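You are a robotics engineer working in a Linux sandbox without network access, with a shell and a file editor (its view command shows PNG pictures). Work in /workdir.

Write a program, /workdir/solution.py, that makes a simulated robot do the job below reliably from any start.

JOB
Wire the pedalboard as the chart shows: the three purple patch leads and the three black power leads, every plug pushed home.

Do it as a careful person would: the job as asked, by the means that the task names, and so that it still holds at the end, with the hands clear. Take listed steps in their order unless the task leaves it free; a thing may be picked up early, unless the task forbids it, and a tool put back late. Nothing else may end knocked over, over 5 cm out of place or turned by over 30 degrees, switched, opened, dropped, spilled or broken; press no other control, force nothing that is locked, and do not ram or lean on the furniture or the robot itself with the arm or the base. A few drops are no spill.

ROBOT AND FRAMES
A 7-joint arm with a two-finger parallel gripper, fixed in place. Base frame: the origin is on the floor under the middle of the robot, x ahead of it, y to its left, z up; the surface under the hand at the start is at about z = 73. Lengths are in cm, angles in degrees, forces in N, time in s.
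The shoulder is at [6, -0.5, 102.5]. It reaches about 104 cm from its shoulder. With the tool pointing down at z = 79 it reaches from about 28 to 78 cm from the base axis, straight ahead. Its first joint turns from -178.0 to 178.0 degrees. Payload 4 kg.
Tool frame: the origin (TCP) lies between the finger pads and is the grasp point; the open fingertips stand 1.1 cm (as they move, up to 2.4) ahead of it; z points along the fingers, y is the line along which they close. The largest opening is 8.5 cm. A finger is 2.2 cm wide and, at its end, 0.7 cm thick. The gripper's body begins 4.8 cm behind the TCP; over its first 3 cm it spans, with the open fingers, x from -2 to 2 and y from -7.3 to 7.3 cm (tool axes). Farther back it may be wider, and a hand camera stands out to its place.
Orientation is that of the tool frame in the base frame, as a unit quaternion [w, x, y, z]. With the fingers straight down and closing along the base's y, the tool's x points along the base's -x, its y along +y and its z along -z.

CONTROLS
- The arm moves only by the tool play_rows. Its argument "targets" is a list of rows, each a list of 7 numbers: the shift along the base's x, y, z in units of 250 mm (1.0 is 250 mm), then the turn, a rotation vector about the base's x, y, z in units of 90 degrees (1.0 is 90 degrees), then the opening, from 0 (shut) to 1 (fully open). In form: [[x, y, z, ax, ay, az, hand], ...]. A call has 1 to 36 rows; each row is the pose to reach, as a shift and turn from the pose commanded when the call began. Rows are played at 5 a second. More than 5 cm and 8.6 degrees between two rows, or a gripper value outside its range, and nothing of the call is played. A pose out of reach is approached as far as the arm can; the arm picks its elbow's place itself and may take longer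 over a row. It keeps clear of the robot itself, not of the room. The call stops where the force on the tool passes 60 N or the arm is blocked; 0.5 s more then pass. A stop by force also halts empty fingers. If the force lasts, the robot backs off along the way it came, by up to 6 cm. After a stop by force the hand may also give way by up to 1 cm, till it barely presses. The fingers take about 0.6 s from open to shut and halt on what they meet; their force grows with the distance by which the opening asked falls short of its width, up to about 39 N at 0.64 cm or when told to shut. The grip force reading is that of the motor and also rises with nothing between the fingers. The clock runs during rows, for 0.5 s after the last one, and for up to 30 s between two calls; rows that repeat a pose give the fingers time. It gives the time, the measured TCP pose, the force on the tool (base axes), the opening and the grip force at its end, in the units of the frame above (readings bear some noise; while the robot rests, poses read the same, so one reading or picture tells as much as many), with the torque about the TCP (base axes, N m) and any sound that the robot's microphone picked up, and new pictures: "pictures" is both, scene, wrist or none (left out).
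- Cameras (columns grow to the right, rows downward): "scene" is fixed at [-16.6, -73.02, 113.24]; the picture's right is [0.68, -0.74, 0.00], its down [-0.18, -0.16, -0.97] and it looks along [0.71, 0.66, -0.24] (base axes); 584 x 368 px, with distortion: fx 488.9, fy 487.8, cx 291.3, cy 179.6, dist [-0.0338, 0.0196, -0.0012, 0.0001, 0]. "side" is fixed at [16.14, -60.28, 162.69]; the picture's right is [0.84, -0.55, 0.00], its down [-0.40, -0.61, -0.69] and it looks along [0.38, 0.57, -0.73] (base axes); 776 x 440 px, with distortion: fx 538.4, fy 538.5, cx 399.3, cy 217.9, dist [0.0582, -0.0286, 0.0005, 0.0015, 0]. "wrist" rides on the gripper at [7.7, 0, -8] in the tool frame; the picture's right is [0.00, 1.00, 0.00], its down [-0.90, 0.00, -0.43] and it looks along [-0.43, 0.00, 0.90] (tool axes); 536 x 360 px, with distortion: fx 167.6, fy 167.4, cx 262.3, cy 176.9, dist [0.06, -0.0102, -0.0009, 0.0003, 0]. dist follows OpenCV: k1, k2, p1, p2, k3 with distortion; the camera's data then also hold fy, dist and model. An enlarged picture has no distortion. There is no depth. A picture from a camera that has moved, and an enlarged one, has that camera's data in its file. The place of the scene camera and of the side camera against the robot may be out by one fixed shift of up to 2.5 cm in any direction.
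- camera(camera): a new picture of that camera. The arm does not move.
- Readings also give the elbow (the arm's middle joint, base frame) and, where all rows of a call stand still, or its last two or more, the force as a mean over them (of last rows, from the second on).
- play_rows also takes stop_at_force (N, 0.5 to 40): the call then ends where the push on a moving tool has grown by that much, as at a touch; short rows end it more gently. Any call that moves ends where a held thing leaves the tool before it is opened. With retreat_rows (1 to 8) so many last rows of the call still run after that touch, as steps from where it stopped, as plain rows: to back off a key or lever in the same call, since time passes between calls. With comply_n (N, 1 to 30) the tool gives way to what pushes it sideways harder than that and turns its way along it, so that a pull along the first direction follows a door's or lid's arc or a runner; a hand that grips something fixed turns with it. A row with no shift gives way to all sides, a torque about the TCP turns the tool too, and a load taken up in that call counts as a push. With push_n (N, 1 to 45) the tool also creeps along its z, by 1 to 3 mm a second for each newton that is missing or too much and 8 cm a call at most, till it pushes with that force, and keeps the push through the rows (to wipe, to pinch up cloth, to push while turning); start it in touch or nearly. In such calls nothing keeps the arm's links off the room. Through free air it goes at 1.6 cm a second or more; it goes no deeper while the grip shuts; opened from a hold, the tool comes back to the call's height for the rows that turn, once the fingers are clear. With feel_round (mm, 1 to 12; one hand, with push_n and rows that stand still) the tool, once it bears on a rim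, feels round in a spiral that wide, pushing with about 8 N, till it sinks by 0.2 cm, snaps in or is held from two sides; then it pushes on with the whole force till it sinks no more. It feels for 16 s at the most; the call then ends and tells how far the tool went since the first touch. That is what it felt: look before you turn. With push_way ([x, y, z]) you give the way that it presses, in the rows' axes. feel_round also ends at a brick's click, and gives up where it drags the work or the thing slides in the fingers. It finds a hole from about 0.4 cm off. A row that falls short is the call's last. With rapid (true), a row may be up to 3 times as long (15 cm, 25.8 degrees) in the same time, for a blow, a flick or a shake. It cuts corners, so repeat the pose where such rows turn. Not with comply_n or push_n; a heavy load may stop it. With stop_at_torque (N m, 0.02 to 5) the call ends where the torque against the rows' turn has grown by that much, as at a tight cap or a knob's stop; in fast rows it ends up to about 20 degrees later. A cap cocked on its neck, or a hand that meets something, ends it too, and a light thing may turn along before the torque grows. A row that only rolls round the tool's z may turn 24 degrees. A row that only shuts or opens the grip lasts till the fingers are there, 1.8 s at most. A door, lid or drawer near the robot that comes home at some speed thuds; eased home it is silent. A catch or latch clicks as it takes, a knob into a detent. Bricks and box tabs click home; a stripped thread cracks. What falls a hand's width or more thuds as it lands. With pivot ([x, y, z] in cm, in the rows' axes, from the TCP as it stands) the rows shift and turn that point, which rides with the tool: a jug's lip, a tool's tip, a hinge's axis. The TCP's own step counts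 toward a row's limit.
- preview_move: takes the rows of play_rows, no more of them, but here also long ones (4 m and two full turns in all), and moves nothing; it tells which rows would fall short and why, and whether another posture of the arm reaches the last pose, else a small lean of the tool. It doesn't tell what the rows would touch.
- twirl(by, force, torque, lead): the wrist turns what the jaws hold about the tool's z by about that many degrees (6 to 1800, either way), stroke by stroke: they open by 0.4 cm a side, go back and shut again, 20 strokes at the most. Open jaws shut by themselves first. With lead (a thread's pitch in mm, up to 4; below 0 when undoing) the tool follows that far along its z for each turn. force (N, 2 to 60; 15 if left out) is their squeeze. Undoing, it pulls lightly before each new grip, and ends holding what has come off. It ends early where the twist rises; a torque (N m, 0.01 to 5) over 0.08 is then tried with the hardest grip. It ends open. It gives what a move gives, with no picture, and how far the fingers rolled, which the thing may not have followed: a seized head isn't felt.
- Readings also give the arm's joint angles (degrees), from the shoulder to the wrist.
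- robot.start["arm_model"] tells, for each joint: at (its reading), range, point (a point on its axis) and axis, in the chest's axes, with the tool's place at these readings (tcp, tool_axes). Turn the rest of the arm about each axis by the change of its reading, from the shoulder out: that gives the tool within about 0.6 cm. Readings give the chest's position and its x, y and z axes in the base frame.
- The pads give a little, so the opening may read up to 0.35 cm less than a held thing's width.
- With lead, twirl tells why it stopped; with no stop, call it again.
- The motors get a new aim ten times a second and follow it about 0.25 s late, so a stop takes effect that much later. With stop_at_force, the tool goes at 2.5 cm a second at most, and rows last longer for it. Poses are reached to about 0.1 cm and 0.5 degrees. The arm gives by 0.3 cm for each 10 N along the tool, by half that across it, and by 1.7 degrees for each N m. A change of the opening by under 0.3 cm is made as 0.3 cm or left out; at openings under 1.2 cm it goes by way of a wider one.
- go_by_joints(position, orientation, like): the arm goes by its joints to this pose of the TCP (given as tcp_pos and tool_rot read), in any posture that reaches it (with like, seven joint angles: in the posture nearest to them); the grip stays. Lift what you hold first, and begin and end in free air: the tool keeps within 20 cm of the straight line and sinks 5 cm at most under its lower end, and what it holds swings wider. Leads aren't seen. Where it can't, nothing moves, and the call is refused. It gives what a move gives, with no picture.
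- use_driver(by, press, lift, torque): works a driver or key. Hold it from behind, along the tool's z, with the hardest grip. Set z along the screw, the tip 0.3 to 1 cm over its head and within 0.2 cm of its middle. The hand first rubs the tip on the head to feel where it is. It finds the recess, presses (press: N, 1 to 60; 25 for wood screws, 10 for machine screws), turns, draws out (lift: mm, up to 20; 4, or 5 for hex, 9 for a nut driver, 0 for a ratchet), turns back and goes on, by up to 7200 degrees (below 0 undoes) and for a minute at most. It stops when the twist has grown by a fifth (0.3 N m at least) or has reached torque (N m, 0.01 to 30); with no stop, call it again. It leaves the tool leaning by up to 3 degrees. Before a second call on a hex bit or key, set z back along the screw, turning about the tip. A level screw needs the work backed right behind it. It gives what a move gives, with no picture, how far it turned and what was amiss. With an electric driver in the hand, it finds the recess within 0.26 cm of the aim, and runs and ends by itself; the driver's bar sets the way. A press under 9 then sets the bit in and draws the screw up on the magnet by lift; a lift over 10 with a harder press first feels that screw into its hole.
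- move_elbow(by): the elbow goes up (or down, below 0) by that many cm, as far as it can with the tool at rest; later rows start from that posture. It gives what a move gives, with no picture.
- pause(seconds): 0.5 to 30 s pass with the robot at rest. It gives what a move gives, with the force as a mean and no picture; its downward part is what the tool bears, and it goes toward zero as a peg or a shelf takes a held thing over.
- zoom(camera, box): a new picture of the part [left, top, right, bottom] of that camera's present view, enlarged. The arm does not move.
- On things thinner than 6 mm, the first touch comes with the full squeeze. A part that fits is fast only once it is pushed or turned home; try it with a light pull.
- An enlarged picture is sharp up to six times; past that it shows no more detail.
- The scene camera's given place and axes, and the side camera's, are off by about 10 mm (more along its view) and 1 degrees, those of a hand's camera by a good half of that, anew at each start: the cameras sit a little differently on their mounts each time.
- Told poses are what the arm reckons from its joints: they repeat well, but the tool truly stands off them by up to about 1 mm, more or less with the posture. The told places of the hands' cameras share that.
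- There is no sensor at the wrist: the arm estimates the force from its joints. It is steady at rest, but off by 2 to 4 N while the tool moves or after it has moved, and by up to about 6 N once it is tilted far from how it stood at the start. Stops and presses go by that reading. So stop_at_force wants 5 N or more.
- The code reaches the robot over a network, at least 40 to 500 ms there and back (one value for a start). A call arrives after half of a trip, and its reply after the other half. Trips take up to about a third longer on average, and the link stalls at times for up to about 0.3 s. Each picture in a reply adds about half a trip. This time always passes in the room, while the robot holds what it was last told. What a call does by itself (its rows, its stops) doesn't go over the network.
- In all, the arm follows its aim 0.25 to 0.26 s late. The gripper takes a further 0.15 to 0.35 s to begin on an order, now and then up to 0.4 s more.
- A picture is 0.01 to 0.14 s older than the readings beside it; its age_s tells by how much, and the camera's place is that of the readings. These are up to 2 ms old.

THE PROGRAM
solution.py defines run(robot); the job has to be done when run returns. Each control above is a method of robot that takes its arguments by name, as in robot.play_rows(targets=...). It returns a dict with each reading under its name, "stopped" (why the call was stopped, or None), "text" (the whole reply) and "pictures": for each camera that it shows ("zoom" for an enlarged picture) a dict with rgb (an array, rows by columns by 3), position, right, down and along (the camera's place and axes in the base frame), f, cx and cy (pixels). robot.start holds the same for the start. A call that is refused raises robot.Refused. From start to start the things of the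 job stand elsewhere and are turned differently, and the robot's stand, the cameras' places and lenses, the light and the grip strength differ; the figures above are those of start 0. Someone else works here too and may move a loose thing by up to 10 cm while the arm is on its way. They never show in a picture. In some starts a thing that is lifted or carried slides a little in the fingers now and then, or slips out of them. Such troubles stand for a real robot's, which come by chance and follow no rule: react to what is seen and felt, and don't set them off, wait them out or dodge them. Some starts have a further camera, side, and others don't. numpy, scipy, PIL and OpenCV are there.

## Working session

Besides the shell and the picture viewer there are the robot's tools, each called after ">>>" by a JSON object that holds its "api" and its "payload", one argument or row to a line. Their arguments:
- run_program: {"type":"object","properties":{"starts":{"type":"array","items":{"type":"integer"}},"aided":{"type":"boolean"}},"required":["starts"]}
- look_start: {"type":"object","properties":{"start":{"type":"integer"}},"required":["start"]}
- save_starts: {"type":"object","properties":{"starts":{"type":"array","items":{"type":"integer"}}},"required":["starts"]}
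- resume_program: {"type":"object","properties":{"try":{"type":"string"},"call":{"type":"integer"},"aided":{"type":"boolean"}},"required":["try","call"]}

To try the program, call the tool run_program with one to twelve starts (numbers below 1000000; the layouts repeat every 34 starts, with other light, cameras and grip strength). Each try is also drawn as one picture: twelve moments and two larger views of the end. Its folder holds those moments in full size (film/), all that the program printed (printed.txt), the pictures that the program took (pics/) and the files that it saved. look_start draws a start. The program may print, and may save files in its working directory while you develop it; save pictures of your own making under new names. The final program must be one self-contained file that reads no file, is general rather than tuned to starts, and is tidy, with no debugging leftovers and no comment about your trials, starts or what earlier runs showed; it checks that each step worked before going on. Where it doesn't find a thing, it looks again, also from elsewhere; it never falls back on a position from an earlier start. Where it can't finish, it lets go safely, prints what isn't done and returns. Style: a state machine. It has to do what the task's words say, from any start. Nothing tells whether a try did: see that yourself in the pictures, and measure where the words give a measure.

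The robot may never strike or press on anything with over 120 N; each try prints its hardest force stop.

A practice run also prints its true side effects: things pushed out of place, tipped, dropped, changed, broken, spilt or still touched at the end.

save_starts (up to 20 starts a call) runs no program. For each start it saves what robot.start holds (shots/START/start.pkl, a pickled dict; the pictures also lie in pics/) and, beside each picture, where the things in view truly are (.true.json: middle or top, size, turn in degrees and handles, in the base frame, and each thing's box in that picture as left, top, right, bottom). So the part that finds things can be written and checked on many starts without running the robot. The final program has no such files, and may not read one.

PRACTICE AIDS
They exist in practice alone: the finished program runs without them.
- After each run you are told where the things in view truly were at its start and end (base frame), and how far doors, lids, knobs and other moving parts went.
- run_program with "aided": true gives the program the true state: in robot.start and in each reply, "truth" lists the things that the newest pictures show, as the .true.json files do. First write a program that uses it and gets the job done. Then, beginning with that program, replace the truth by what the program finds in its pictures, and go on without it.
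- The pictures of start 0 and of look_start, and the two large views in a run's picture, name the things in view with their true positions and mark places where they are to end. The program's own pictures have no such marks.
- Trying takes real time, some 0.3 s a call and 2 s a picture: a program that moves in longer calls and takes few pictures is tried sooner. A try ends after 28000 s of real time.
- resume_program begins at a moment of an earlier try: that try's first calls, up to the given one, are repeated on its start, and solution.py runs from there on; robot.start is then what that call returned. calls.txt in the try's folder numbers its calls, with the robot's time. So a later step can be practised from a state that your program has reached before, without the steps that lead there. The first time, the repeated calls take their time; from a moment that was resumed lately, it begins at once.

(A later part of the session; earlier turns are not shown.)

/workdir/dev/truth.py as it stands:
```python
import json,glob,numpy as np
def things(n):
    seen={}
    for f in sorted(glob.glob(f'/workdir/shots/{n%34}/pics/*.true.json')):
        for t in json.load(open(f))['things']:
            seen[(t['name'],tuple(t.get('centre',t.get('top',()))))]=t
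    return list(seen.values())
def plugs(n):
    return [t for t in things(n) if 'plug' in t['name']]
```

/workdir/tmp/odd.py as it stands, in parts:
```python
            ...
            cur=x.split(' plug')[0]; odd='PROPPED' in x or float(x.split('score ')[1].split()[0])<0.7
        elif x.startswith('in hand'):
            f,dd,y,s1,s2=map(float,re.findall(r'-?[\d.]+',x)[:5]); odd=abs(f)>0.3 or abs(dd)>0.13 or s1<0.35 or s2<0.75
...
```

```bash
cd /workdir && sed -n 290,560p src/f_job.py
```

```text
        across = 6.0 * heading(self.plug.yaw + 90)
        sights = [self.look(self.plug.point, 22.0, aside, breadth=15.0) for aside in (across, -across)]
        level = fit_plug(self.plug, sights)
        free = fit_plug(level, sights, free=True)
        propped = free.score > level.score + 0.13 and free.point[2] > level.point[2] and not self.partner(self.plug)
        plug = free if propped else level
        say(self.socket, "plug", np.round(self.row.local(level.point), 1), round(wrap(plug.yaw - self.row.yaw)), "free %.2f %.0f score %.2f %.2f" % (free.point[2] - level.point[2], free.pitch, level.score, free.score), "PROPPED" * (plug is free))
        if not any(shows(plug, sight) for sight in sights):
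            self.duds.append(self.plug)
            self.loose.remove(self.plug)
            return self.choose_plug
        self.grasp = plan_grasp(plug, sights, self.arm, self.bench, self.failed_grasps)
        if self.grasp is None:
            say("   no grasp")
            self.expected = (self.partner(self.plug) or self.plug).point
            return self.choose_plug
        self.loose.remove(self.plug)
        self.plug, self.expected = plug, plug.point
        return self.approach

    def approach(self):
        """Hover over the plug and make sure that it still lies there."""
        self.arm.opening = self.grasp.opening
        if not self.travel(self.grasp.hover):
            self.failed_grasps += 1
            say("   hover not reached")
            return self.choose_plug
        view = View(self.arm.picture(self.box_around((-7.0, 0.0, -8.7), (7.0, 0.0, -8.7))), self.fix)
        again = fit_plug(self.plug, [(view, plug_colours(view, 19.0))])
        if again.score < 0.3 or np.linalg.norm(again.point - self.plug.point) > 0.5:
            self.failed_grasps += 1
            say("   moved", round(again.score, 2), np.round(again.point - self.plug.point, 2))
            return self.choose_plug
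        self.arm.move(self.grasp.pose + 0.2 * (self.grasp.hover - self.grasp.pose))
        return self.grip

    def grip(self):
        arm, grasp = self.arm, self.grasp
        arm.move(grasp.pose, step=0.5, stop_at_force=12)
        short = (grasp.pose[:3] - arm.pose[:3]) @ hand_axes(arm.pose)
        if np.linalg.norm(short) < 0.5:
            arm.set_opening(0.0)
        say("   grasp", grasp.true, np.round([wrap(grasp.pose[3] - self.plug.yaw), *grasp.pose[4:]]), "short %.2f" % short[2], "width", arm.width)
        self.held = dataclasses.replace(grasp.held, point=grasp.held.point + short * UP)
        if not self.gripping() or grasp.true and not self.held_square():
            self.held = None
            self.failed_grasps += 1
            arm.set_opening(grasp.opening)
            arm.move(grasp.hover)
            return self.choose_plug
        self.failed_grasps = 0
        arm.move(grasp.hover)
        if not self.gripping():
            return self.lost
        if not grasp.true:
            return self.put_down
        return self.bring if self.anchored else self.lay_out

    def put_down(self):
        """Lay the held plug on bare board, where it can be taken true."""
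        arm = self.arm
        arm.move(self.raised(arm.aim, CARRY_HEIGHT + 1), step=3.0)
        self.bench.note_clutter(self.sight(WIDE_BOX, 22.0))
        pose, lying = plan_rest(self.held, arm, self.bench, self.root(self.link))
        say("   put down", np.round(self.row.local(lying.point)), round(wrap(lying.yaw - self.row.yaw)))
        arm.move(self.raised(pose, CARRY_HEIGHT + 1), pose + np.r_[1.5 * UP, 0, 0, 0], step=3.0)
        arm.move(pose, step=0.5, stop_at_force=10)
        arm.set_opening(2.8)
        arm.move(self.raised(arm.aim, CARRY_HEIGHT))
        self.held, self.expected = None, lying.point
        return self.choose_plug

    def lost(self):
        """The plug has left the jaws."""
        say("   lost", self.arm.width)
        self.expected = self.row.world([*self.row.local(self.arm.pose[:3])[:2] - [5.0, 0.0], 0.0])
        self.held = None
        self.arm.set_opening(3.0)
        self.arm.move(self.raised(self.arm.aim, 16))
        return self.choose_plug

    # ---- carrying it and pushing it home

    def before_socket(self, gap):
        """The pose that holds the plug's tip that far before the socket."""
        pose = pose_of(np.zeros(3), self.row.yaw, -self.held.pitch)
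        pose[:3] = self.bench.socket(self.socket) - gap * heading(self.row.yaw) - from_hand(pose, self.held.at(0))
        return pose

    def lay_out(self):
        """Lift the lead till it hangs, and lower it toward its socket so that the free plug lies on bare board."""
        arm, kind = self.arm, self.link.kind
        end = self.raised(self.before_socket(SIGHTING_GAP), CARRY_HEIGHT)
        hang = kind.cable + kind.length - 0.5
        first, last = self.row.local(arm.aim[:3]), self.row.local(end[:3])
        landing = np.array([-11.0, last[1] + self.side * (hang - 10.0), 0.0])
        above = np.array([landing[0] + 6.0, landing[1], hang + 1.0])
        turned = arm.aim[3] - self.row.yaw
        stops = [self.over(*first[:2], height, turned) for height in (20.0, hang + 7)]
        stops += [self.over(above[0], first[1], hang + 7, turned / 2), self.over(*above[:2], hang + 7)]
        arm.move(*map(arm.within_reach, stops), step=3.0)
        arm.play([arm.aim] * 4)
        self.loose = [plug for plug in self.loose if not near(plug, [self.plug], 6.0)]
        self.unused = [plug for plug in self.loose if self.partner(plug)]
        if not self.gripping():
            return self.lost
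        arc = [self.over(*(above + (last - above) * [math.sin(angle), math.sin(angle), 1 - math.cos(angle)]))
               for angle in np.linspace(0, math.pi / 2, 10)]
        arm.move(*map(arm.within_reach, arc[:-1]), end, step=2.0)
        self.expected = self.row.world(landing - [0, 5 * self.side, 0])
        return self.plug_in if self.gripping() else self.lost

    def bring(self):
        """Carry the second plug over the leads already in place."""
        stops = self.arm.aim, self.before_socket(SIGHTING_GAP)
        self.arm.move(*(self.raised(stop, CARRY_HEIGHT) for stop in stops), step=3.0)
        return self.plug_in if self.gripping() else self.lost

    def sight_socket(self, view):
        """Bring the row's place up to date by the socket seen through the jaws; True if it is about where it was."""
        side = self.bench.sides[self.socket]
        spots = spot_sockets(view, self.row, side, side, 0.9)
        if not spots:
            say("   NO SOCKET")
            return False
        ray, socket = self.row.world(spots[0]) - view.position, self.bench.socket(self.socket)
        shift = view.position + ray * (socket[2] - view.position[2]) / ray[2] - socket
        say("   socket", np.round(shift @ turn("z", self.row.yaw), 2)[:2])
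        self.row.origin = self.row.origin + shift
        return np.linalg.norm(shift) < 0.55

    def check_row(self):
        """Look at the whole row with the plug in hand, follow it if it has moved, and come back over the socket."""
        lookout = self.over(-3.0, 0.3 * self.bench.sides[self.socket] - 3.0, 22.0, lean=15.0)
        self.arm.move(self.raised(self.arm.aim, CARRY_HEIGHT), self.arm.within_reach(lookout), step=3.0)
        row, score = find_row(View(self.arm.picture(), self.fix), self.row.origin[2])
        say("   refind %.2f" % score, row and (np.round(self.row.local(row.origin), 2), round(row.yaw - self.row.yaw, 1)))
        if score > 0.45 and (np.linalg.norm(row.origin - self.row.origin) > 0.9 or abs(row.yaw - self.row.yaw) > 1.2):
            self.bench.row = row
        self.arm.move(self.raised(self.before_socket(SIGHTING_GAP), CARRY_HEIGHT), step=3.0)

    def line_up(self):
        """Bring the plug before its socket and sight both through the jaws; False if it is not fit to be pushed."""
        for last_look in (False, True):
            if self.arm.move(self.before_socket(SIGHTING_GAP), step=1.0, stop_at_force=18):
                view, marks = self.in_hand()
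                marks[1, 0] -= np.median(self.mark_gaps[self.held.kind] or 0.0)
                say("   in hand %.2f d%.2f y%.2f (%.1f %.1f)" % (marks[0, 0], marks[1, 0] - marks[0, 0], marks[1, 1], *marks[:, 2]), self.arm.width)
                held = slipped(self.held, marks)
                if held is None or not self.gripping():
                    return False
                self.held = held
                if not (-0.4 < held.point[0] < 0.8 and abs(held.pitch) < 14):
                    return False
                if self.sight_socket(view) or last_look:
                    return True
            if not last_look:
                self.check_row()
        return False

    def plug_in(self):
        """Push the plug into its socket; after a miss try higher or lower, whichever lets it in deeper."""
        arm, depths, notch = self.arm, {}, 0
        while notch is not None and self.line_up():
            home, depths[notch] = self.push_home(0.16 * notch)
            if home:
                self.bench.plugged[self.socket] = self.link.kind
                self.held = None
                arm.set_opening(arm.width + 0.7)
                arm.move(self.raised(arm.aim, CARRY_HEIGHT + 2), step=3.0)
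                return self.choose_plug if self.open_ends(self.link) else self.choose_link
            best = max(depths, key=depths.get)
            notch = next((other for other in (best + 1, best - 1) if other not in depths and abs(other) < 4), None)
        return self.put_down if self.gripping() else self.lost

    def push_home(self, upward):
        """Feel the plug into the socket and push harder by steps till it snaps; gives whether it did, and how deep."""
        arm, kind = self.arm, self.link.kind
        ahead, face = np.r_[heading(self.row.yaw), 0, 0, 0], self.before_socket(0.0) + np.r_[upward * UP, 0, 0, 0]
        if not arm.move(face - 0.6 * ahead):
            return False, -1.0
        rest, arm.sounds = arm.force.copy(), ""
        arm.play([face + ahead * depth for depth in np.arange(-0.3, kind.depth, 0.25)], stop_at_force=9)
        depth = (arm.pose - face) @ ahead
        say("   stop %.2f" % depth)
        hardest = 16.0 if self.link.tries < 6 else 24.0
        for lead in np.arange(0.55, 1.6, 0.2) if depth > kind.depth - 1.45 else ():
            way = kind.depth + lead - (arm.aim - face) @ ahead
            arm.play([arm.aim + ahead * step for step in np.linspace(0, way, 2 + int(4 * abs(way)))])
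            depth, push = (arm.pose - face) @ ahead, (rest - arm.force) @ ahead[:3]
            say("   press %.2f %.0f %.0f" % (depth, push, arm.force[2] - rest[2]), arm.sounds.strip())
            if "snap" in arm.sounds or push > hardest or depth > kind.depth + 0.6:
                break
        home = "snap" in arm.sounds
        arm.play([arm.aim - ahead * ((arm.aim - arm.pose) @ ahead - 0.1)])
        if not home:
            say("   MISS")
            arm.move(face - SIGHTING_GAP * ahead, step=0.6)
        return home, depth

    # ---- the end

    def see_seated(self, names, aside):
        """For those of the named sockets whose plug is seen, how far it stands out beyond its place."""
        middle = np.mean([self.bench.socket(name) for name in names], 0) - 2.0 * heading(self.row.yaw)
        sight = self.look(middle, 20.0, aside * heading(self.row.yaw + 90), breadth=14.0)
        gaps = {}
        for name in names:
            seated = self.bench.seated(self.bench.plugged[name], name)
            guesses = [dataclasses.replace(seated, point=seated.point - out * seated.axis)
                       for out in np.arange(0.0, seated.kind.depth, 0.7)]
            seen = max((fit_plug(guess, [sight]) for guess in guesses), key=lambda plug: plug.score)
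            out, sideways, _ = self.row.local(seated.point) - self.row.local(seen.point)
            say("   seat", name, "%.2f %.2f %.2f" % (out, sideways, seen.score))
            if seen.score > 0.45 and abs(sideways) < 0.6:
                gaps[name] = out
        return gaps

    def inspect(self):
        """Look at every plug in its socket once more, and see to any that has come loose."""
        plugged, gaps = self.bench.plugged, {}
        for aside, (right, left) in itertools.product((0.0, 6.0, -6.0), ((5.0, 30.0), (-9.0, 5.0), (-30.0, -9.0))):
            names = [name for name in plugged if name not in gaps and right < SOCKETS[name] < left]
            if names:
                gaps.update(self.see_seated(names, aside))
        self.inspections += 1
        usual = np.median(list(gaps.values()) or 0.0)
        loose = [name for name in gaps if gaps[name] - usual > 0.4]
        gone = [name for name in plugged if name not in gaps]
        for name in gone + loose[:1]:
            del plugged[name]
        if self.inspections >= MOST_INSPECTIONS or not (gone or loose):
            return self.finish
        if not loose:
            return self.choose_link
        self.link = next(link for link in self.links if loose[0] in (link.first, link.second))
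        seated = self.bench.seated(self.link.kind, loose[0])
        self.plug = dataclasses.replace(seated, point=seated.point - gaps[loose[0]] * seated.axis)
        return self.draw_out

    def draw_out(self):
        """Draw a plug that stands loose out of its socket, to push it in anew."""
        arm, kind = self.arm, self.link.kind
        self.held = Plug(kind, (0.7 - FINGERTIP) * UP, 0.0)
        pose = pose_of(self.plug.point - self.held.point, self.row.yaw)
        arm.opening = 2 * kind.radius + 0.7
        if self.travel(self.raised(pose, CARRY_HEIGHT)) and arm.move(pose, step=0.5, stop_at_force=12):
            arm.set_opening(0.0)
            arm.move(arm.shifted(-(kind.depth + 1.0) * heading(self.row.yaw)), step=0.6)
        return self.bring if self.gripping() else self.lost

    def recover(self):
        """Go on after the robot has refused a call."""
        self.arm.aim = self.arm.pose
        if self.link is None:
            return self.find_board
        return self.choose_link if self.held is None else self.put_down

    def finish(self):
        if self.bench is not None:
            self.arm.move(self.raised(self.arm.aim, 28))


def run(robot):
    Job(robot).run()
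```

```bash
cd /workdir && python3 - <<'E'
s=open('tmp/odd.py').read()
s=s.replace("elif x.startswith('in hand'):","elif x.startswith(('in hand','gripped')):")
open('tmp/odd.py','w').write(s)
E
python3 tmp/odd.py 015; ls runs | tail -15
```

```text
== 015_start4 c102 gripped 0.08 d-0.18 y-0.06 (0.8 0.7) 1.13 | c129 gripped 0.07 d-0.22 y0.04 (0.9 0.8) 1.13 | c134 in hand -0.40 d0.55 y-0.07 (0.2 1.1) 1.13 | c154 gripped 0.11 d-0.18 y-0.04 (1.0 0.7) 1.13 | c181 gripped 0.03 d-0.22 y0.08 (0.8 0.8) 1.13 | c258 grasp False [-48. 32. 0.] short 0.02 width 1.15 | c261 put down [ 3. -41. 1.] 21 | c279 gripped 0.43 d0.38 y0.29 (0.6 0.6) 1.13 | c287 in hand 0.51 d-0.16 y-0.04 (0.5 1.1) 1.13 | c300 BOOST 18V plug [-10.3 11. 0.6] 74 free 0.20 -8 score 0.65 0.80 PROPPED | c327 !! ['row 12 (row 12: joint 4 at its end ; short by 0.4 cm and 5.0 degrees | c334 grasp False [ 0. -18. 7.] short 0.00 width 1.31 | c337 put down [ 8. 31. 1.] -69 | c398 seat POWER 12V 0.01 0.05 0.59
== 015_start8 c102 gripped 0.14 d-0.18 y-0.15 (0.8 0.8) 1.08 | c129 gripped 0.07 d-0.19 y0.00 (1.0 0.6) 1.12 | c154 gripped 0.03 d-0.11 y-0.06 (1.0 0.6) 1.12 | c181 gripped 0.01 d-0.21 y0.01 (1.0 0.7) 1.12 | c242 MISS REVERB IN | c267 grasp False [-48. 32. 0.] short -0.03 width 0.0 | c283 !! stopped in row 2: the held thing left the tool; the commanded pose is  | c283 grasp False [-48. 32. 0.] short -0.03 width 0.0 | c295 !! ['row 8 (row 8: joint 4 at its end ; short by 0.3 cm and 5.0 degrees)' | c302 grasp False [132. -32. 0.] short 0.04 width 1.12 | c305 put down [ 3. -41. 1.] 21 | c323 gripped 0.08 d-0.15 y-0.12 (0.9 0.8) 1.12 | c344 BOOST 18V plug [-11.3 5.7 0.6] 75 free 0.49 -13 score 0.60 0.78 PROPPED | c351 gripped 0.08 d-0.24 y-0.10 (0.9 0.7) 1.19 | c375 grasp False [ 0. -10. 0.] short -0.04 width 1.33 | c378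 put down [ 9. 29. 1.] -75 | c438 seat POWER 12V -0.00 0.08 0.57
== 015_start9 c87 MISS BOOST OUT | c110 gripped 0.03 d0.77 y-0.29 (0.8 0.6) 1.08 | c137 gripped -0.06 d-0.21 y-0.06 (0.8 0.7) 1.08 | c142 in hand -0.49 d0.55 y0.02 (0.4 1.1) 1.11 | c145 press 0.39 21 6 | c146 MISS PHASER 9V | c150 in hand 0.53 d-0.59 y0.00 (0.2 1.0) 1.08 | c150 NO SOCKET | c152 refind 0.75 (array([-0.35, 0.16, 0. ]), np.float64(0.3)) | c156 in hand 0.46 d-0.47 y0.00 (0.2 1.0) 1.08 | c156 NO SOCKET | c159 press 0.34 20 5 | c160 MISS PHASER 9V | c164 in hand 0.58 d-0.57 y0.01 (0.2 1.0) 1.08 | c164 NO SOCKET | c166 refind 0.75 (array([-0.44, 0.07, 0. ]), np.float64(0.6)) | c170 in hand 0.61 d-0.59 y0.01 (0.2 1.0) 1.08 | c170 NO SOCKET | c173 press 0.39 19 7 | c174 MISS PHASER 9V | c177 put down [ -6. -14. 1.] 0 | c195 gripped -0.00 d-0.15 y-0.02 (0.6 0.8) 1.11 | c200 in hand -0.48 d0.58 y0.04 (0.3 1.1) 1.11 | c203 press 0.36 20 5 | c204 MISS PHASER 9V | c208 in hand 0.66 d-0.62 y0.00 (0.2 0.9) 1.08 | c208 NO SOCKET | c210 refind 0.74 (array([-0.38, 0.17, 0. ]), np.float64(0.3)) | c214 in hand 0.63 d-0.62 y-0.02 (0.2 0.9) 1.08 | c214 NO SOCKET | c217 press 0.43 20 6 | c218 MISS PHASER 9V | c222 in hand 0.44 d-0.60 y0.06 (0.3 1.0) 1.08 | c222 NO SOCKET | c224 refind 0.75 (array([-0.29, 0.26, 0. ]), np.float64(0.1)) | c228 in hand 0.73 d-0.62 y-0.05 (0.3 0.9) 1.08 | c228 NO SOCKET | c231 press 0.37 20 6 | c232 MISS PHASER 9V | c235 put down [ -6. -14. 1.] 0 | c253 gripped 0.15 d-0.18 y-0.02 (0.6 0.9) 1.11 | c258 in hand -0.36 d0.55 y0.04 (0.4 1.1) 1.11 | c261 press 0.36 20 4 | c262 MISS PHASER 9V | c266 in hand 0.74 d-0.62 y-0.01 (0.2 0.7) 1.08 | c266 NO SOCKET | c268 refind 0.75 (array([-0.44, 0.17, 0. ]), np.float64(0.3)) | c272 in hand 1.37 d-0.59 y-0.23 (0.3 0.5) 1.08 | c274 put down [ -6. -14.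 1.] 0 | c292 gripped 0.00 d-0.17 y-0.02 (0.6 0.9) 1.11 | c297 in hand -0.39 d0.47 y0.02 (0.3 1.1) 1.11 | c317 gripped 0.06 d-0.16 y0.05 (0.8 0.6) 1.11 | c344 gripped 0.11 d0.60 y0.27 (0.9 0.6) 1.11 | c421 grasp False [ 0. 0. -7.] short 0.06 width 1.17 | c424 put down [ 9. -41. 1.] 33 | c441 gripped 0.06 d0.08 y0.05 (0.9 0.6) 1.08 | c470 gripped 0.01 d-0.14 y0.09 (0.8 0.9) 1.11 | c494 grasp False [0. 0. 7.] short -0.01 width 1.32 | c497 put down [ 9. 29. 1.] -62
== 015_start12 c3 REF | c79 gripped 0.24 d-0.15 y0.04 (0.7 1.3) 1.28 | c105 gripped 0.19 d0.04 y0.00 (1.0 0.6) 1.12 | c132 gripped 0.09 d-0.24 y0.00 (1.0 0.7) 1.08 | c137 in hand 0.08 d0.14 y0.11 (0.4 1.0) 1.12 | c158 gripped -0.02 d-0.16 y0.05 (1.0 0.6) 1.12 | c185 gripped -0.03 d-0.20 y-0.03 (1.0 0.8) 1.12 | c262 grasp False [ 0. 0. -7.] short -0.05 width 1.12 | c265 put down [ 9. -40. 1.] 61 | c283 gripped 0.12 d-0.06 y0.04 (0.7 0.6) 1.12 | c312 gripped -0.09 d-0.14 y0.03 (1.0 0.9) 1.12 | c338 gripped -0.03 d-0.18 y-0.06 (0.6 1.2) 1.28 | c381 seat POWER 12V -0.00 0.07 0.59
== 015_start13 c3 REF | c4 REF | c106 gripped 0.17 d0.57 y-0.30 (1.0 0.6) 1.12 | c133 gripped 0.01 d-0.21 y-0.07 (0.9 0.7) 1.12 | c138 in hand -0.15 d0.18 y-0.08 (0.3 1.0) 1.12 | c159 gripped 0.10 d-0.15 y-0.08 (0.9 0.6) 1.12 | c186 gripped 0.08 d-0.22 y-0.06 (0.9 0.6) 1.08 | c266 gripped 0.13 d-0.09 y0.13 (0.9 0.5) 1.12 | c294 gripped 0.13 d-0.19 y0.02 (1.0 0.7) 1.12 | c319 grasp False [ 0. -10. 0.] short 0.00 width 1.28 | c322 put down [ 9. 31. 1.] -63
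== 015_start14 c3 REF | c4 REF | c105 gripped 0.04 d-0.19 y-0.08 (0.8 0.8) 1.12 | c132 gripped 0.03 d-0.17 y0.10 (0.8 0.8) 1.09 | c137 in hand 0.09 d0.14 y0.04 (0.5 1.1) 1.12 | c157 gripped 0.09 d-0.19 y0.01 (1.0 0.7) 1.12 | c185 gripped 0.10 d-0.21 y0.08 (0.8 0.7) 1.12 | c221 MISS PHASER OUT | c264 no grasp | c273 !! ['row 11 (row 11: joint 4 at its end ; short by 0.3 cm and 6.0 degrees | c280 grasp False [ 20. -25. -7.] short -0.04 width 1.12 | c283 put down [ -0. -32. 1.] 69 | c300 gripped 0.09 d0.75 y0.26 (0.8 0.6) 1.09 | c328 gripped 0.04 d-0.16 y-0.08 (0.8 0.8) 1.21 | c349 !! ['row 8 (row 8: joint 4 at its end ; short by 0.4 cm and 5.0 degrees)' | c356 grasp False [-20. -25. 7.] short 0.04 width 1.33 | c359 put down [-1. 29. 1.] -74 | c387 MISS BOOST IN | c394 MISS BOOST IN | c401 MISS BOOST IN | c408 MISS BOOST IN | c411 put down [-8. 18. 1.] 0 | c439 MISS BOOST IN | c446 MISS BOOST IN | c453 MISS BOOST IN | c456 put down [-8. 18. 1.] 0 | c483 MISS BOOST IN | c490 MISS BOOST IN | c497 MISS BOOST IN | c500 put down [-8. 18. 1.] 0 | c511 BOOST IN plug [-8. 17.5 0.7] 22 free 0.29 -5 score 0.96 1.10 PROPPED | c552 MISS INPUT OUT | c567 seat POWER 12V -0.03 0.04 0.58
== 015_start15 c105 gripped 0.04 d-0.15 y-0.03 (0.8 0.8) 1.12 | c132 gripped -0.03 d-0.16 y-0.06 (1.0 0.8) 1.12 | c137 in hand -0.17 d0.15 y-0.14 (0.2 1.1) 1.12 | c157 gripped -0.02 d-0.16 y-0.10 (0.9 0.7) 1.12 | c184 gripped -0.10 d-0.15 y-0.04 (1.0 0.9) 1.08 | c262 grasp False [ 0. 0. -7.] short -0.04 width 1.12 | c265 put down [ 9. -32. 1.] 78 | c283 gripped 0.09 d-0.12 y0.05 (0.7 0.7) 1.12 | c311 gripped 0.02 d-0.13 y-0.09 (0.9 0.7) 1.12 | c335 grasp False [0. 0. 7.] short 0.01 width 1.33 | c338 put down [ 9. 29. 1.] -62 | c398 seat POWER 12V -0.08 0.08 0.57
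== 015_start16 c3 REF | c4 REF | c105 gripped 0.10 d-0.14 y-0.04 (0.8 0.7) 1.13 | c132 gripped 0.03 d-0.12 y0.01 (1.0 0.6) 1.13 | c137 in hand -0.19 d0.31 y-0.06 (0.3 1.1) 1.13 | c157 gripped 0.00 d-0.15 y-0.05 (1.0 0.7) 1.08 | c184 gripped 0.03 d-0.15 y0.01 (1.0 0.7) 1.13 | c257 !! ['row 15 (row 15: joint 4 at its end ; short by 0.3 cm and 5.0 degrees | c264 grasp False [ 0. 0. -7.] short -0.00 width 1.13 | c267 put down [ 9. -36. 1.] 72 | c285 gripped 0.18 d0.18 y0.09 (0.8 0.6) 1.13 | c333 !! ['row 10 (row 10: joint 4 at its end ; short by 0.3 cm and 5.0 degrees | c340 grasp False [ 0. -18. 7.] short 0.02 width 1.37 | c343 put down [ 9. 35. 1.] -75
== 015_start17 c103 gripped 0.06 d-0.19 y-0.04 (0.8 0.8) 1.11 | c130 gripped 0.07 d-0.19 y0.09 (0.8 0.8) 1.11 | c135 in hand -0.39 d0.56 y0.02 (0.2 1.1) 1.11 | c156 gripped -0.12 d-0.15 y-0.03 (0.9 0.6) 1.11 | c163 in hand -0.14 d0.16 y0.00 (0.7 1.1) 1.08 | c184 gripped 0.13 d-0.19 y0.09 (0.8 0.7) 1.11 | c261 grasp False [ 0. 10. 0.] short 0.03 width 1.11 | c264 put down [ 0. -32. 1.] 63 | c280 grasp False [ 0. 10. 0.] short 0.00 width 1.11 | c283 put down [ -2. -35. 1.] 72 | c299 grasp False [-180. 0. 0.] short -0.04 width 1.11 | c302 put down [ -2. -33. 1.] 74 | c319 gripped 0.27 d-0.05 y0.11 (0.6 0.5) 1.11 | c327 in hand 0.33 d-0.03 y-0.04 (0.6 1.1) 1.11 | c348 gripped 0.06 d-0.14 y-0.05 (0.8 0.9) 1.11 | c385 MISS BOOST IN | c425 seat POWER 12V 0.03 0.09 0.59
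== 015_start18 c3 REF | c87 MISS BOOST OUT | c112 gripped 0.05 d-0.17 y0.03 (0.9 0.7) 1.08 | c139 gripped 0.07 d-0.15 y0.01 (0.9 0.7) 1.12 | c144 in hand -0.05 d0.14 y-0.04 (0.5 1.1) 1.12 | c165 gripped 0.01 d-0.12 y-0.01 (0.9 0.6) 1.12 | c193 gripped 0.08 d-0.18 y0.01 (0.9 0.7) 1.12 | c272 grasp False [ 0. 0. -7.] short 0.00 width 1.17 | c275 put down [ -1. -33. 1.] 71 | c293 gripped 0.04 d-0.12 y0.10 (0.8 0.6) 1.12 | c321 gripped 0.05 d-0.17 y0.04 (0.9 0.8) 1.12 | c390 seat POWER 12V -0.10 0.06 0.58
== 015_start19 c103 gripped 0.05 d-0.16 y-0.04 (0.9 0.9) 1.12 | c130 gripped -0.03 d-0.18 y0.08 (0.9 0.8) 1.12 | c155 gripped -0.10 d-0.13 y0.07 (0.9 0.7) 1.08 | c182 gripped -0.01 d-0.17 y0.10 (0.8 0.8) 1.12 | c263 gripped 0.09 d0.05 y0.01 (0.7 0.6) 1.12 | c291 gripped 0.02 d-0.14 y-0.01 (0.9 0.7) 1.12 | c352 MISS INPUT OUT
== 015_start20 c86 MISS BOOST OUT | c111 gripped 0.08 d-0.20 y0.06 (0.9 0.6) 1.11 | c138 gripped 0.11 d-0.23 y-0.10 (0.7 0.7) 1.11 | c143 in hand -0.03 d0.16 y-0.02 (0.3 1.0) 1.11 | c163 gripped 0.11 d-0.19 y-0.05 (1.0 0.6) 1.11 | c190 gripped 0.04 d-0.20 y-0.07 (0.8 0.7) 1.11 | c263 no grasp | c273 !! ['row 17 (row 17: joint 4 at its end ; short by 0.3 cm and 4.0 degrees | c280 grasp False [ -0. -10. 0.] short -0.02 width 1.11 | c283 put down [ 9. -33. 1.] 69 | c301 gripped 0.05 d-0.03 y0.11 (0.9 0.5) 1.11 | c329 gripped 0.06 d-0.17 y0.07 (0.9 0.8) 1.17 | c355 gripped 0.13 d-0.16 y0.00 (0.7 1.2) 1.29 | c399 seat POWER 12V 0.02 0.01 0.56
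014_start7
014_start8
014_start9
015_start12
015_start13
015_start14
015_start15
015_start16
015_start17
015_start18
015_start19
015_start20
015_start4
015_start8
015_start9
```

```bash
cd /workdir && cat tmp/show.py; cat dev/lib.py | head -60; sed -n '/\[37[0-9] /,/\[56[0-9] /p' runs/015_start14/notes.txt | cut -c1-130
```

```text
import sys,pickle,cv2,numpy as np
# usage: show.py cols width run:idx,idx ... (idx counts pictures in log.pkl)
def pics(run):
    L=pickle.load(open(run+'/log.pkl','rb')); out=[]
    for i,(n,k,r) in enumerate(L):
        if n in('zoom','camera') and isinstance(r,dict):
            p=list(r['pictures'].values())[0]
            if 'rgb' not in p: p['rgb']=cv2.imdecode(p['jpg'],1)[:,:,::-1].copy()
            out.append((i,p,r))
    return out
def montage(ims,cols,w,path='tmp/show.png'):
    h=int(w*max(im.shape[0]/im.shape[1] for _,im in ims)); out=[]
    for lab,im in ims:
        c=np.zeros((h,w,3),np.uint8); k=w/im.shape[1]; im=cv2.resize(im[:,:,::-1],(w,int(im.shape[0]*k)),interpolation=cv2.INTER_AREA if k<1 else cv2.INTER_CUBIC)[:h]
        c[:im.shape[0]]=im; cv2.putText(c,lab,(4,16),0,0.55,(0,0,255),2); out.append(c)
    while len(out)%cols: out.append(out[0]*0)
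    cv2.imwrite(path,np.vstack([np.hstack(out[r:r+cols]) for r in range(0,len(out),cols)]))
if __name__=='__main__':
    cols,w=int(sys.argv[1]),int(sys.argv[2]); ims=[]
    for a in sys.argv[3:]:
        run,idx=a.split(':'); P=pics('runs/'+run)
        for j in idx.split(','):
            lo,_,hi=j.partition('-'); sel=[p for p in P if int(lo)<=p[0]<=int(hi)] if hi else [[p for p in P if p[0]<=int(lo)][-1]]
            ims+=[(f'{run.split("start")[1]} c{p[0]}',p[1]['rgb']) for p in sel]
    montage(ims,cols,w)
import sys,pickle,time,os
sys.path.insert(0,'/workdir/dev'); sys.path.insert(0,'/workdir/tmp')
import types
M=types.ModuleType('sol'); sys.modules['sol']=M
import glob
exec(compile(''.join(open(f).read() for f in sorted(glob.glob('/workdir/src/[a-y]_*.py'))),'sol','exec'),M.__dict__)
globals().update({k:v for k,v in M.__dict__.items() if not k.startswith('__')})
from show import pics,montage
import truth
np.set_printoptions(precision=2,suppress=True,linewidth=200)
def pose_from(r,near=0):
    axes=Rotation.from_quat(np.roll(r['tool_rot'],-1)).as_matrix()@TOOL_IN_HAND
    y,p,ro=Rotation.from_matrix(axes).as_euler('ZYX',degrees=True)
    return pose_of(r['tcp_pos'],y,-p,ro)
def load(run):
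    run='/workdir/runs/'+run
    L=pickle.load(open(run+'/log.pkl','rb')); S=pickle.load(open(run+'/state.pkl','rb'))
    P=[]; last=L[0][2]
    for i,(n,k,r) in enumerate(L):
        if isinstance(r,dict) and 'tcp_pos' in r: last=r
        if n in('zoom','camera') and isinstance(r,dict):
            p=list(r['pictures'].values())[0]; p['rgb']=cv2.imdecode(p['jpg'],1)[:,:,::-1].copy()
            P.append(dict(i=i,pic=p,box=k.get('box'),pose=pose_from(last),width=last['grip_width'],view=View(p,S['fix'])))
    return L,S,P,Frame(S['origin'],S['yaw'])
[370 681s] BOOST IN plug [-0.7 28.8  0.7] -105 free 0.16 -0 score 1.10 1.13 
[375 692s]    grasp True [0. 0. 0.] short 0.02 width 1.28
[377 693s]    gripped 0.08 d-0.03 y0.12 (0.5 1.1) 1.28
[384 715s]    in hand 0.24 d-0.04 y-0.01 (0.9 1.1) 1.28
[384 715s]    socket [ 0.02 -0.02]
[386 719s]    stop 1.44
[387 720s]    MISS
[391 725s]    in hand 0.02 d-0.04 y0.03 (1.0 1.1) 1.28
[391 725s]    socket [0.04 0.01]
[393 729s]    stop 0.25
[394 730s]    MISS
[398 734s]    in hand 0.07 d-0.07 y-0.02 (0.9 1.1) 1.28
[398 734s]    socket [ 0.01 -0.  ]
[400 739s]    stop 1.46
[401 740s]    MISS
[405 745s]    in hand -0.01 d-0.05 y0.04 (1.0 1.1) 1.28
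[405 745s]    socket [-0.03  0.01]
[407 748s]    stop 0.77
[408 749s]    MISS
[411 754s]    put down [-8. 18.  1.] 0
[422 771s] BOOST IN plug [-7.8 17.6  0.7] 19 free 0.14 -3 score 1.08 1.12 
[427 780s]    grasp True [0. 0. 0.] short -0.02 width 1.28
[429 781s]    gripped -0.01 d0.06 y-0.04 (0.7 1.2) 1.28
[436 800s]    in hand 0.00 d0.07 y-0.02 (0.9 1.2) 1.28
[436 800s]    socket [-0.01 -0.01]
[438 805s]    stop 1.10
[439 806s]    MISS
[443 811s]    in hand 0.03 d0.05 y0.04 (1.0 1.2) 1.28
[443 811s]    socket [0.02 0.01]
[445 815s]    stop 1.14
[446 816s]    MISS
[450 821s]    in hand -0.08 d0.07 y-0.02 (0.9 1.2) 1.28
[450 821s]    socket [-0.01 -0.01]
[452 825s]    stop 1.10
[453 826s]    MISS
[456 830s]    put down [-8. 18.  1.] 0
[466 845s] BOOST IN plug [-7.9 17.4  0.7] 20 free 0.24 -5 score 0.97 1.10 
[471 853s]    grasp True [0. 0. 0.] short -0.04 width 1.28
[473 855s]    gripped -0.09 d0.11 y-0.04 (0.8 1.2) 1.28
[480 874s]    in hand -0.07 d0.01 y0.00 (1.0 1.1) 1.28
[480 874s]    socket [-0.01 -0.01]
[482 879s]    stop 1.31
[483 880s]    MISS
[487 885s]    in hand -0.02 d0.01 y0.02 (1.0 1.1) 1.28
[487 885s]    socket [0.01 0.02]
[489 889s]    stop 1.20
[490 890s]    MISS
[494 895s]    in hand 0.02 d0.01 y-0.02 (0.9 1.1) 1.28
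[494 895s]    socket [ 0.02 -0.02]
[496 898s]    stop 0.37
[497 899s]    MISS
[500 904s]    put down [-8. 18.  1.] 0
[511 921s] BOOST IN plug [-8.  17.5  0.7] 22 free 0.29 -5 score 0.96 1.10 PROPPED
[516 930s]    grasp True [ 0. -5.  0.] short -0.03 width 1.28
[518 931s]    gripped -0.15 d0.05 y0.00 (0.8 1.1) 1.28
[525 951s]    in hand -0.12 d0.07 y-0.01 (1.0 1.1) 1.28
[525 951s]    socket [-0.01  0.  ]
[527 955s]    stop 1.70
[528 958s]    press 3.01 13 3 snap
[537 971s] INPUT OUT plug [-11.7  25.6   0.7] 48 free 0.05 1 score 1.12 1.12 
[542 980s]    grasp True [0. 0. 0.] short -0.04 width 1.28
[544 981s]    gripped -0.03 d-0.01 y-0.06 (0.8 1.2) 1.28
[549 990s]    in hand 0.08 d0.01 y0.00 (1.0 1.1) 1.28
[549 990s]    socket [-0.02  0.03]
[551 995s]    stop 1.51
[552 996s]    MISS
[556 1001s]    in hand -0.01 d-0.00 y0.04 (1.0 1.0) 1.28
[556 1001s]    socket [-0.01  0.01]
[558 1006s]    stop 1.97
[559 1008s]    press 2.90 11 1 
[560 1009s]    press 3.13 11 0 snap
```

```bash
cd /workdir && python3 tmp/show.py 3 520 015_start9:142,015_start9:150,015_start4:134,015_start17:135,015_start12:137,015_start9:297 && echo ok
```

```text
Traceback (most recent call last):
  File "/workdir/tmp/show.py", line 21, in <module>
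    run,idx=a.split(':'); P=pics('runs/'+run)
    ^^^^^^^
ValueError: too many values to unpack (expected 2)
```

```bash
cd /workdir && python3 tmp/show.py 3 520 015_start9:142,150,297 015_start4:134 015_start17:135 015_start12:137 015_start14:384,436,525 && echo ok; for s in 14 9 18 20 8 19 17; do echo == $s; grep -B1 -A0 -h MISS runs/015_start$s/notes.txt | grep -v MISS | grep -v '^--' | tr '\n' ' '; echo; done; cat runs/015_start*/notes.txt | grep ' stop ' | awk '{print $4}' | sort -n | tr '\n' ' '
```

```text
ok
== 14
[220 405s]    stop 0.89 [386 719s]    stop 1.44 [393 729s]    stop 0.25 [400 739s]    stop 1.46 [407 748s]    stop 0.77 [438 805s]    stop 1.10 [445 815s]    stop 1.14 [452 825s]    stop 1.10 [482 879s]    stop 1.31 [489 889s]    stop 1.20 [496 898s]    stop 0.37 [551 995s]    stop 1.51 
== 9
[86 167s]    stop 1.37 [145 276s]    press 0.39 21 6  [159 297s]    press 0.34 20 5  [173 319s]    press 0.39 19 7  [203 368s]    press 0.36 20 5  [217 390s]    press 0.43 20 6  [231 412s]    press 0.37 20 6  [261 461s]    press 0.36 20 4  
== 18
[86 177s]    stop 1.52 
== 20
[85 172s]    stop 1.48 
== 8
[241 398s]    stop 1.45 
== 19
[351 702s]    stop 1.43 
== 17
[384 670s]    stop 1.53 
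0.12 0.15 0.15 0.17 0.18 0.18 0.18 0.19 0.22 0.23 0.23 0.25 0.27 0.27 0.31 0.31 0.32 0.32 0.32 0.32 0.33 0.33 0.33 0.34 0.34 0.34 0.34 0.35 0.36 0.37 0.37 0.37 0.37 0.38 0.38 0.38 0.38 0.38 0.38 0.38 0.39 0.39 0.40 0.40 0.40 0.40 0.40 0.40 0.41 0.41 0.41 0.41 0.41 0.41 0.42 0.42 0.42 0.42 0.42 0.42 0.43 0.43 0.43 0.43 0.44 0.44 0.44 0.44 0.45 0.45 0.45 0.45 0.45 0.45 0.45 0.45 0.45 0.47 0.47 0.48 0.48 0.77 0.89 1.10 1.10 1.14 1.20 1.31 1.37 1.43 1.44 1.45 1.46 1.48 1.51 1.52 1.53 1.57 1.58 1.70 1.73 1.81 1.90 1.90 1.91 1.91 1.92 1.93 1.93 1.94 1.94 1.94 1.95 1.95 1.95 1.95 1.95 1.95 1.95 1.96 1.96 1.96 1.96 1.96 1.96 1.96 1.97 1.97 1.97 1.97 1.98 1.98 1.98 1.98 1.98 1.98 1.99 1.99 1.99 2.00 2.00 2.00 2.01 2.01 2.01 2.01 2.01 2.01 2.01 2.01 2.01 2.02 2.02 2.02 2.02 2.03 2.04 2.04 2.04 2.04 2.04 2.05 2.05 2.05 2.05 2.06 2.06 2.07 2.08 
```

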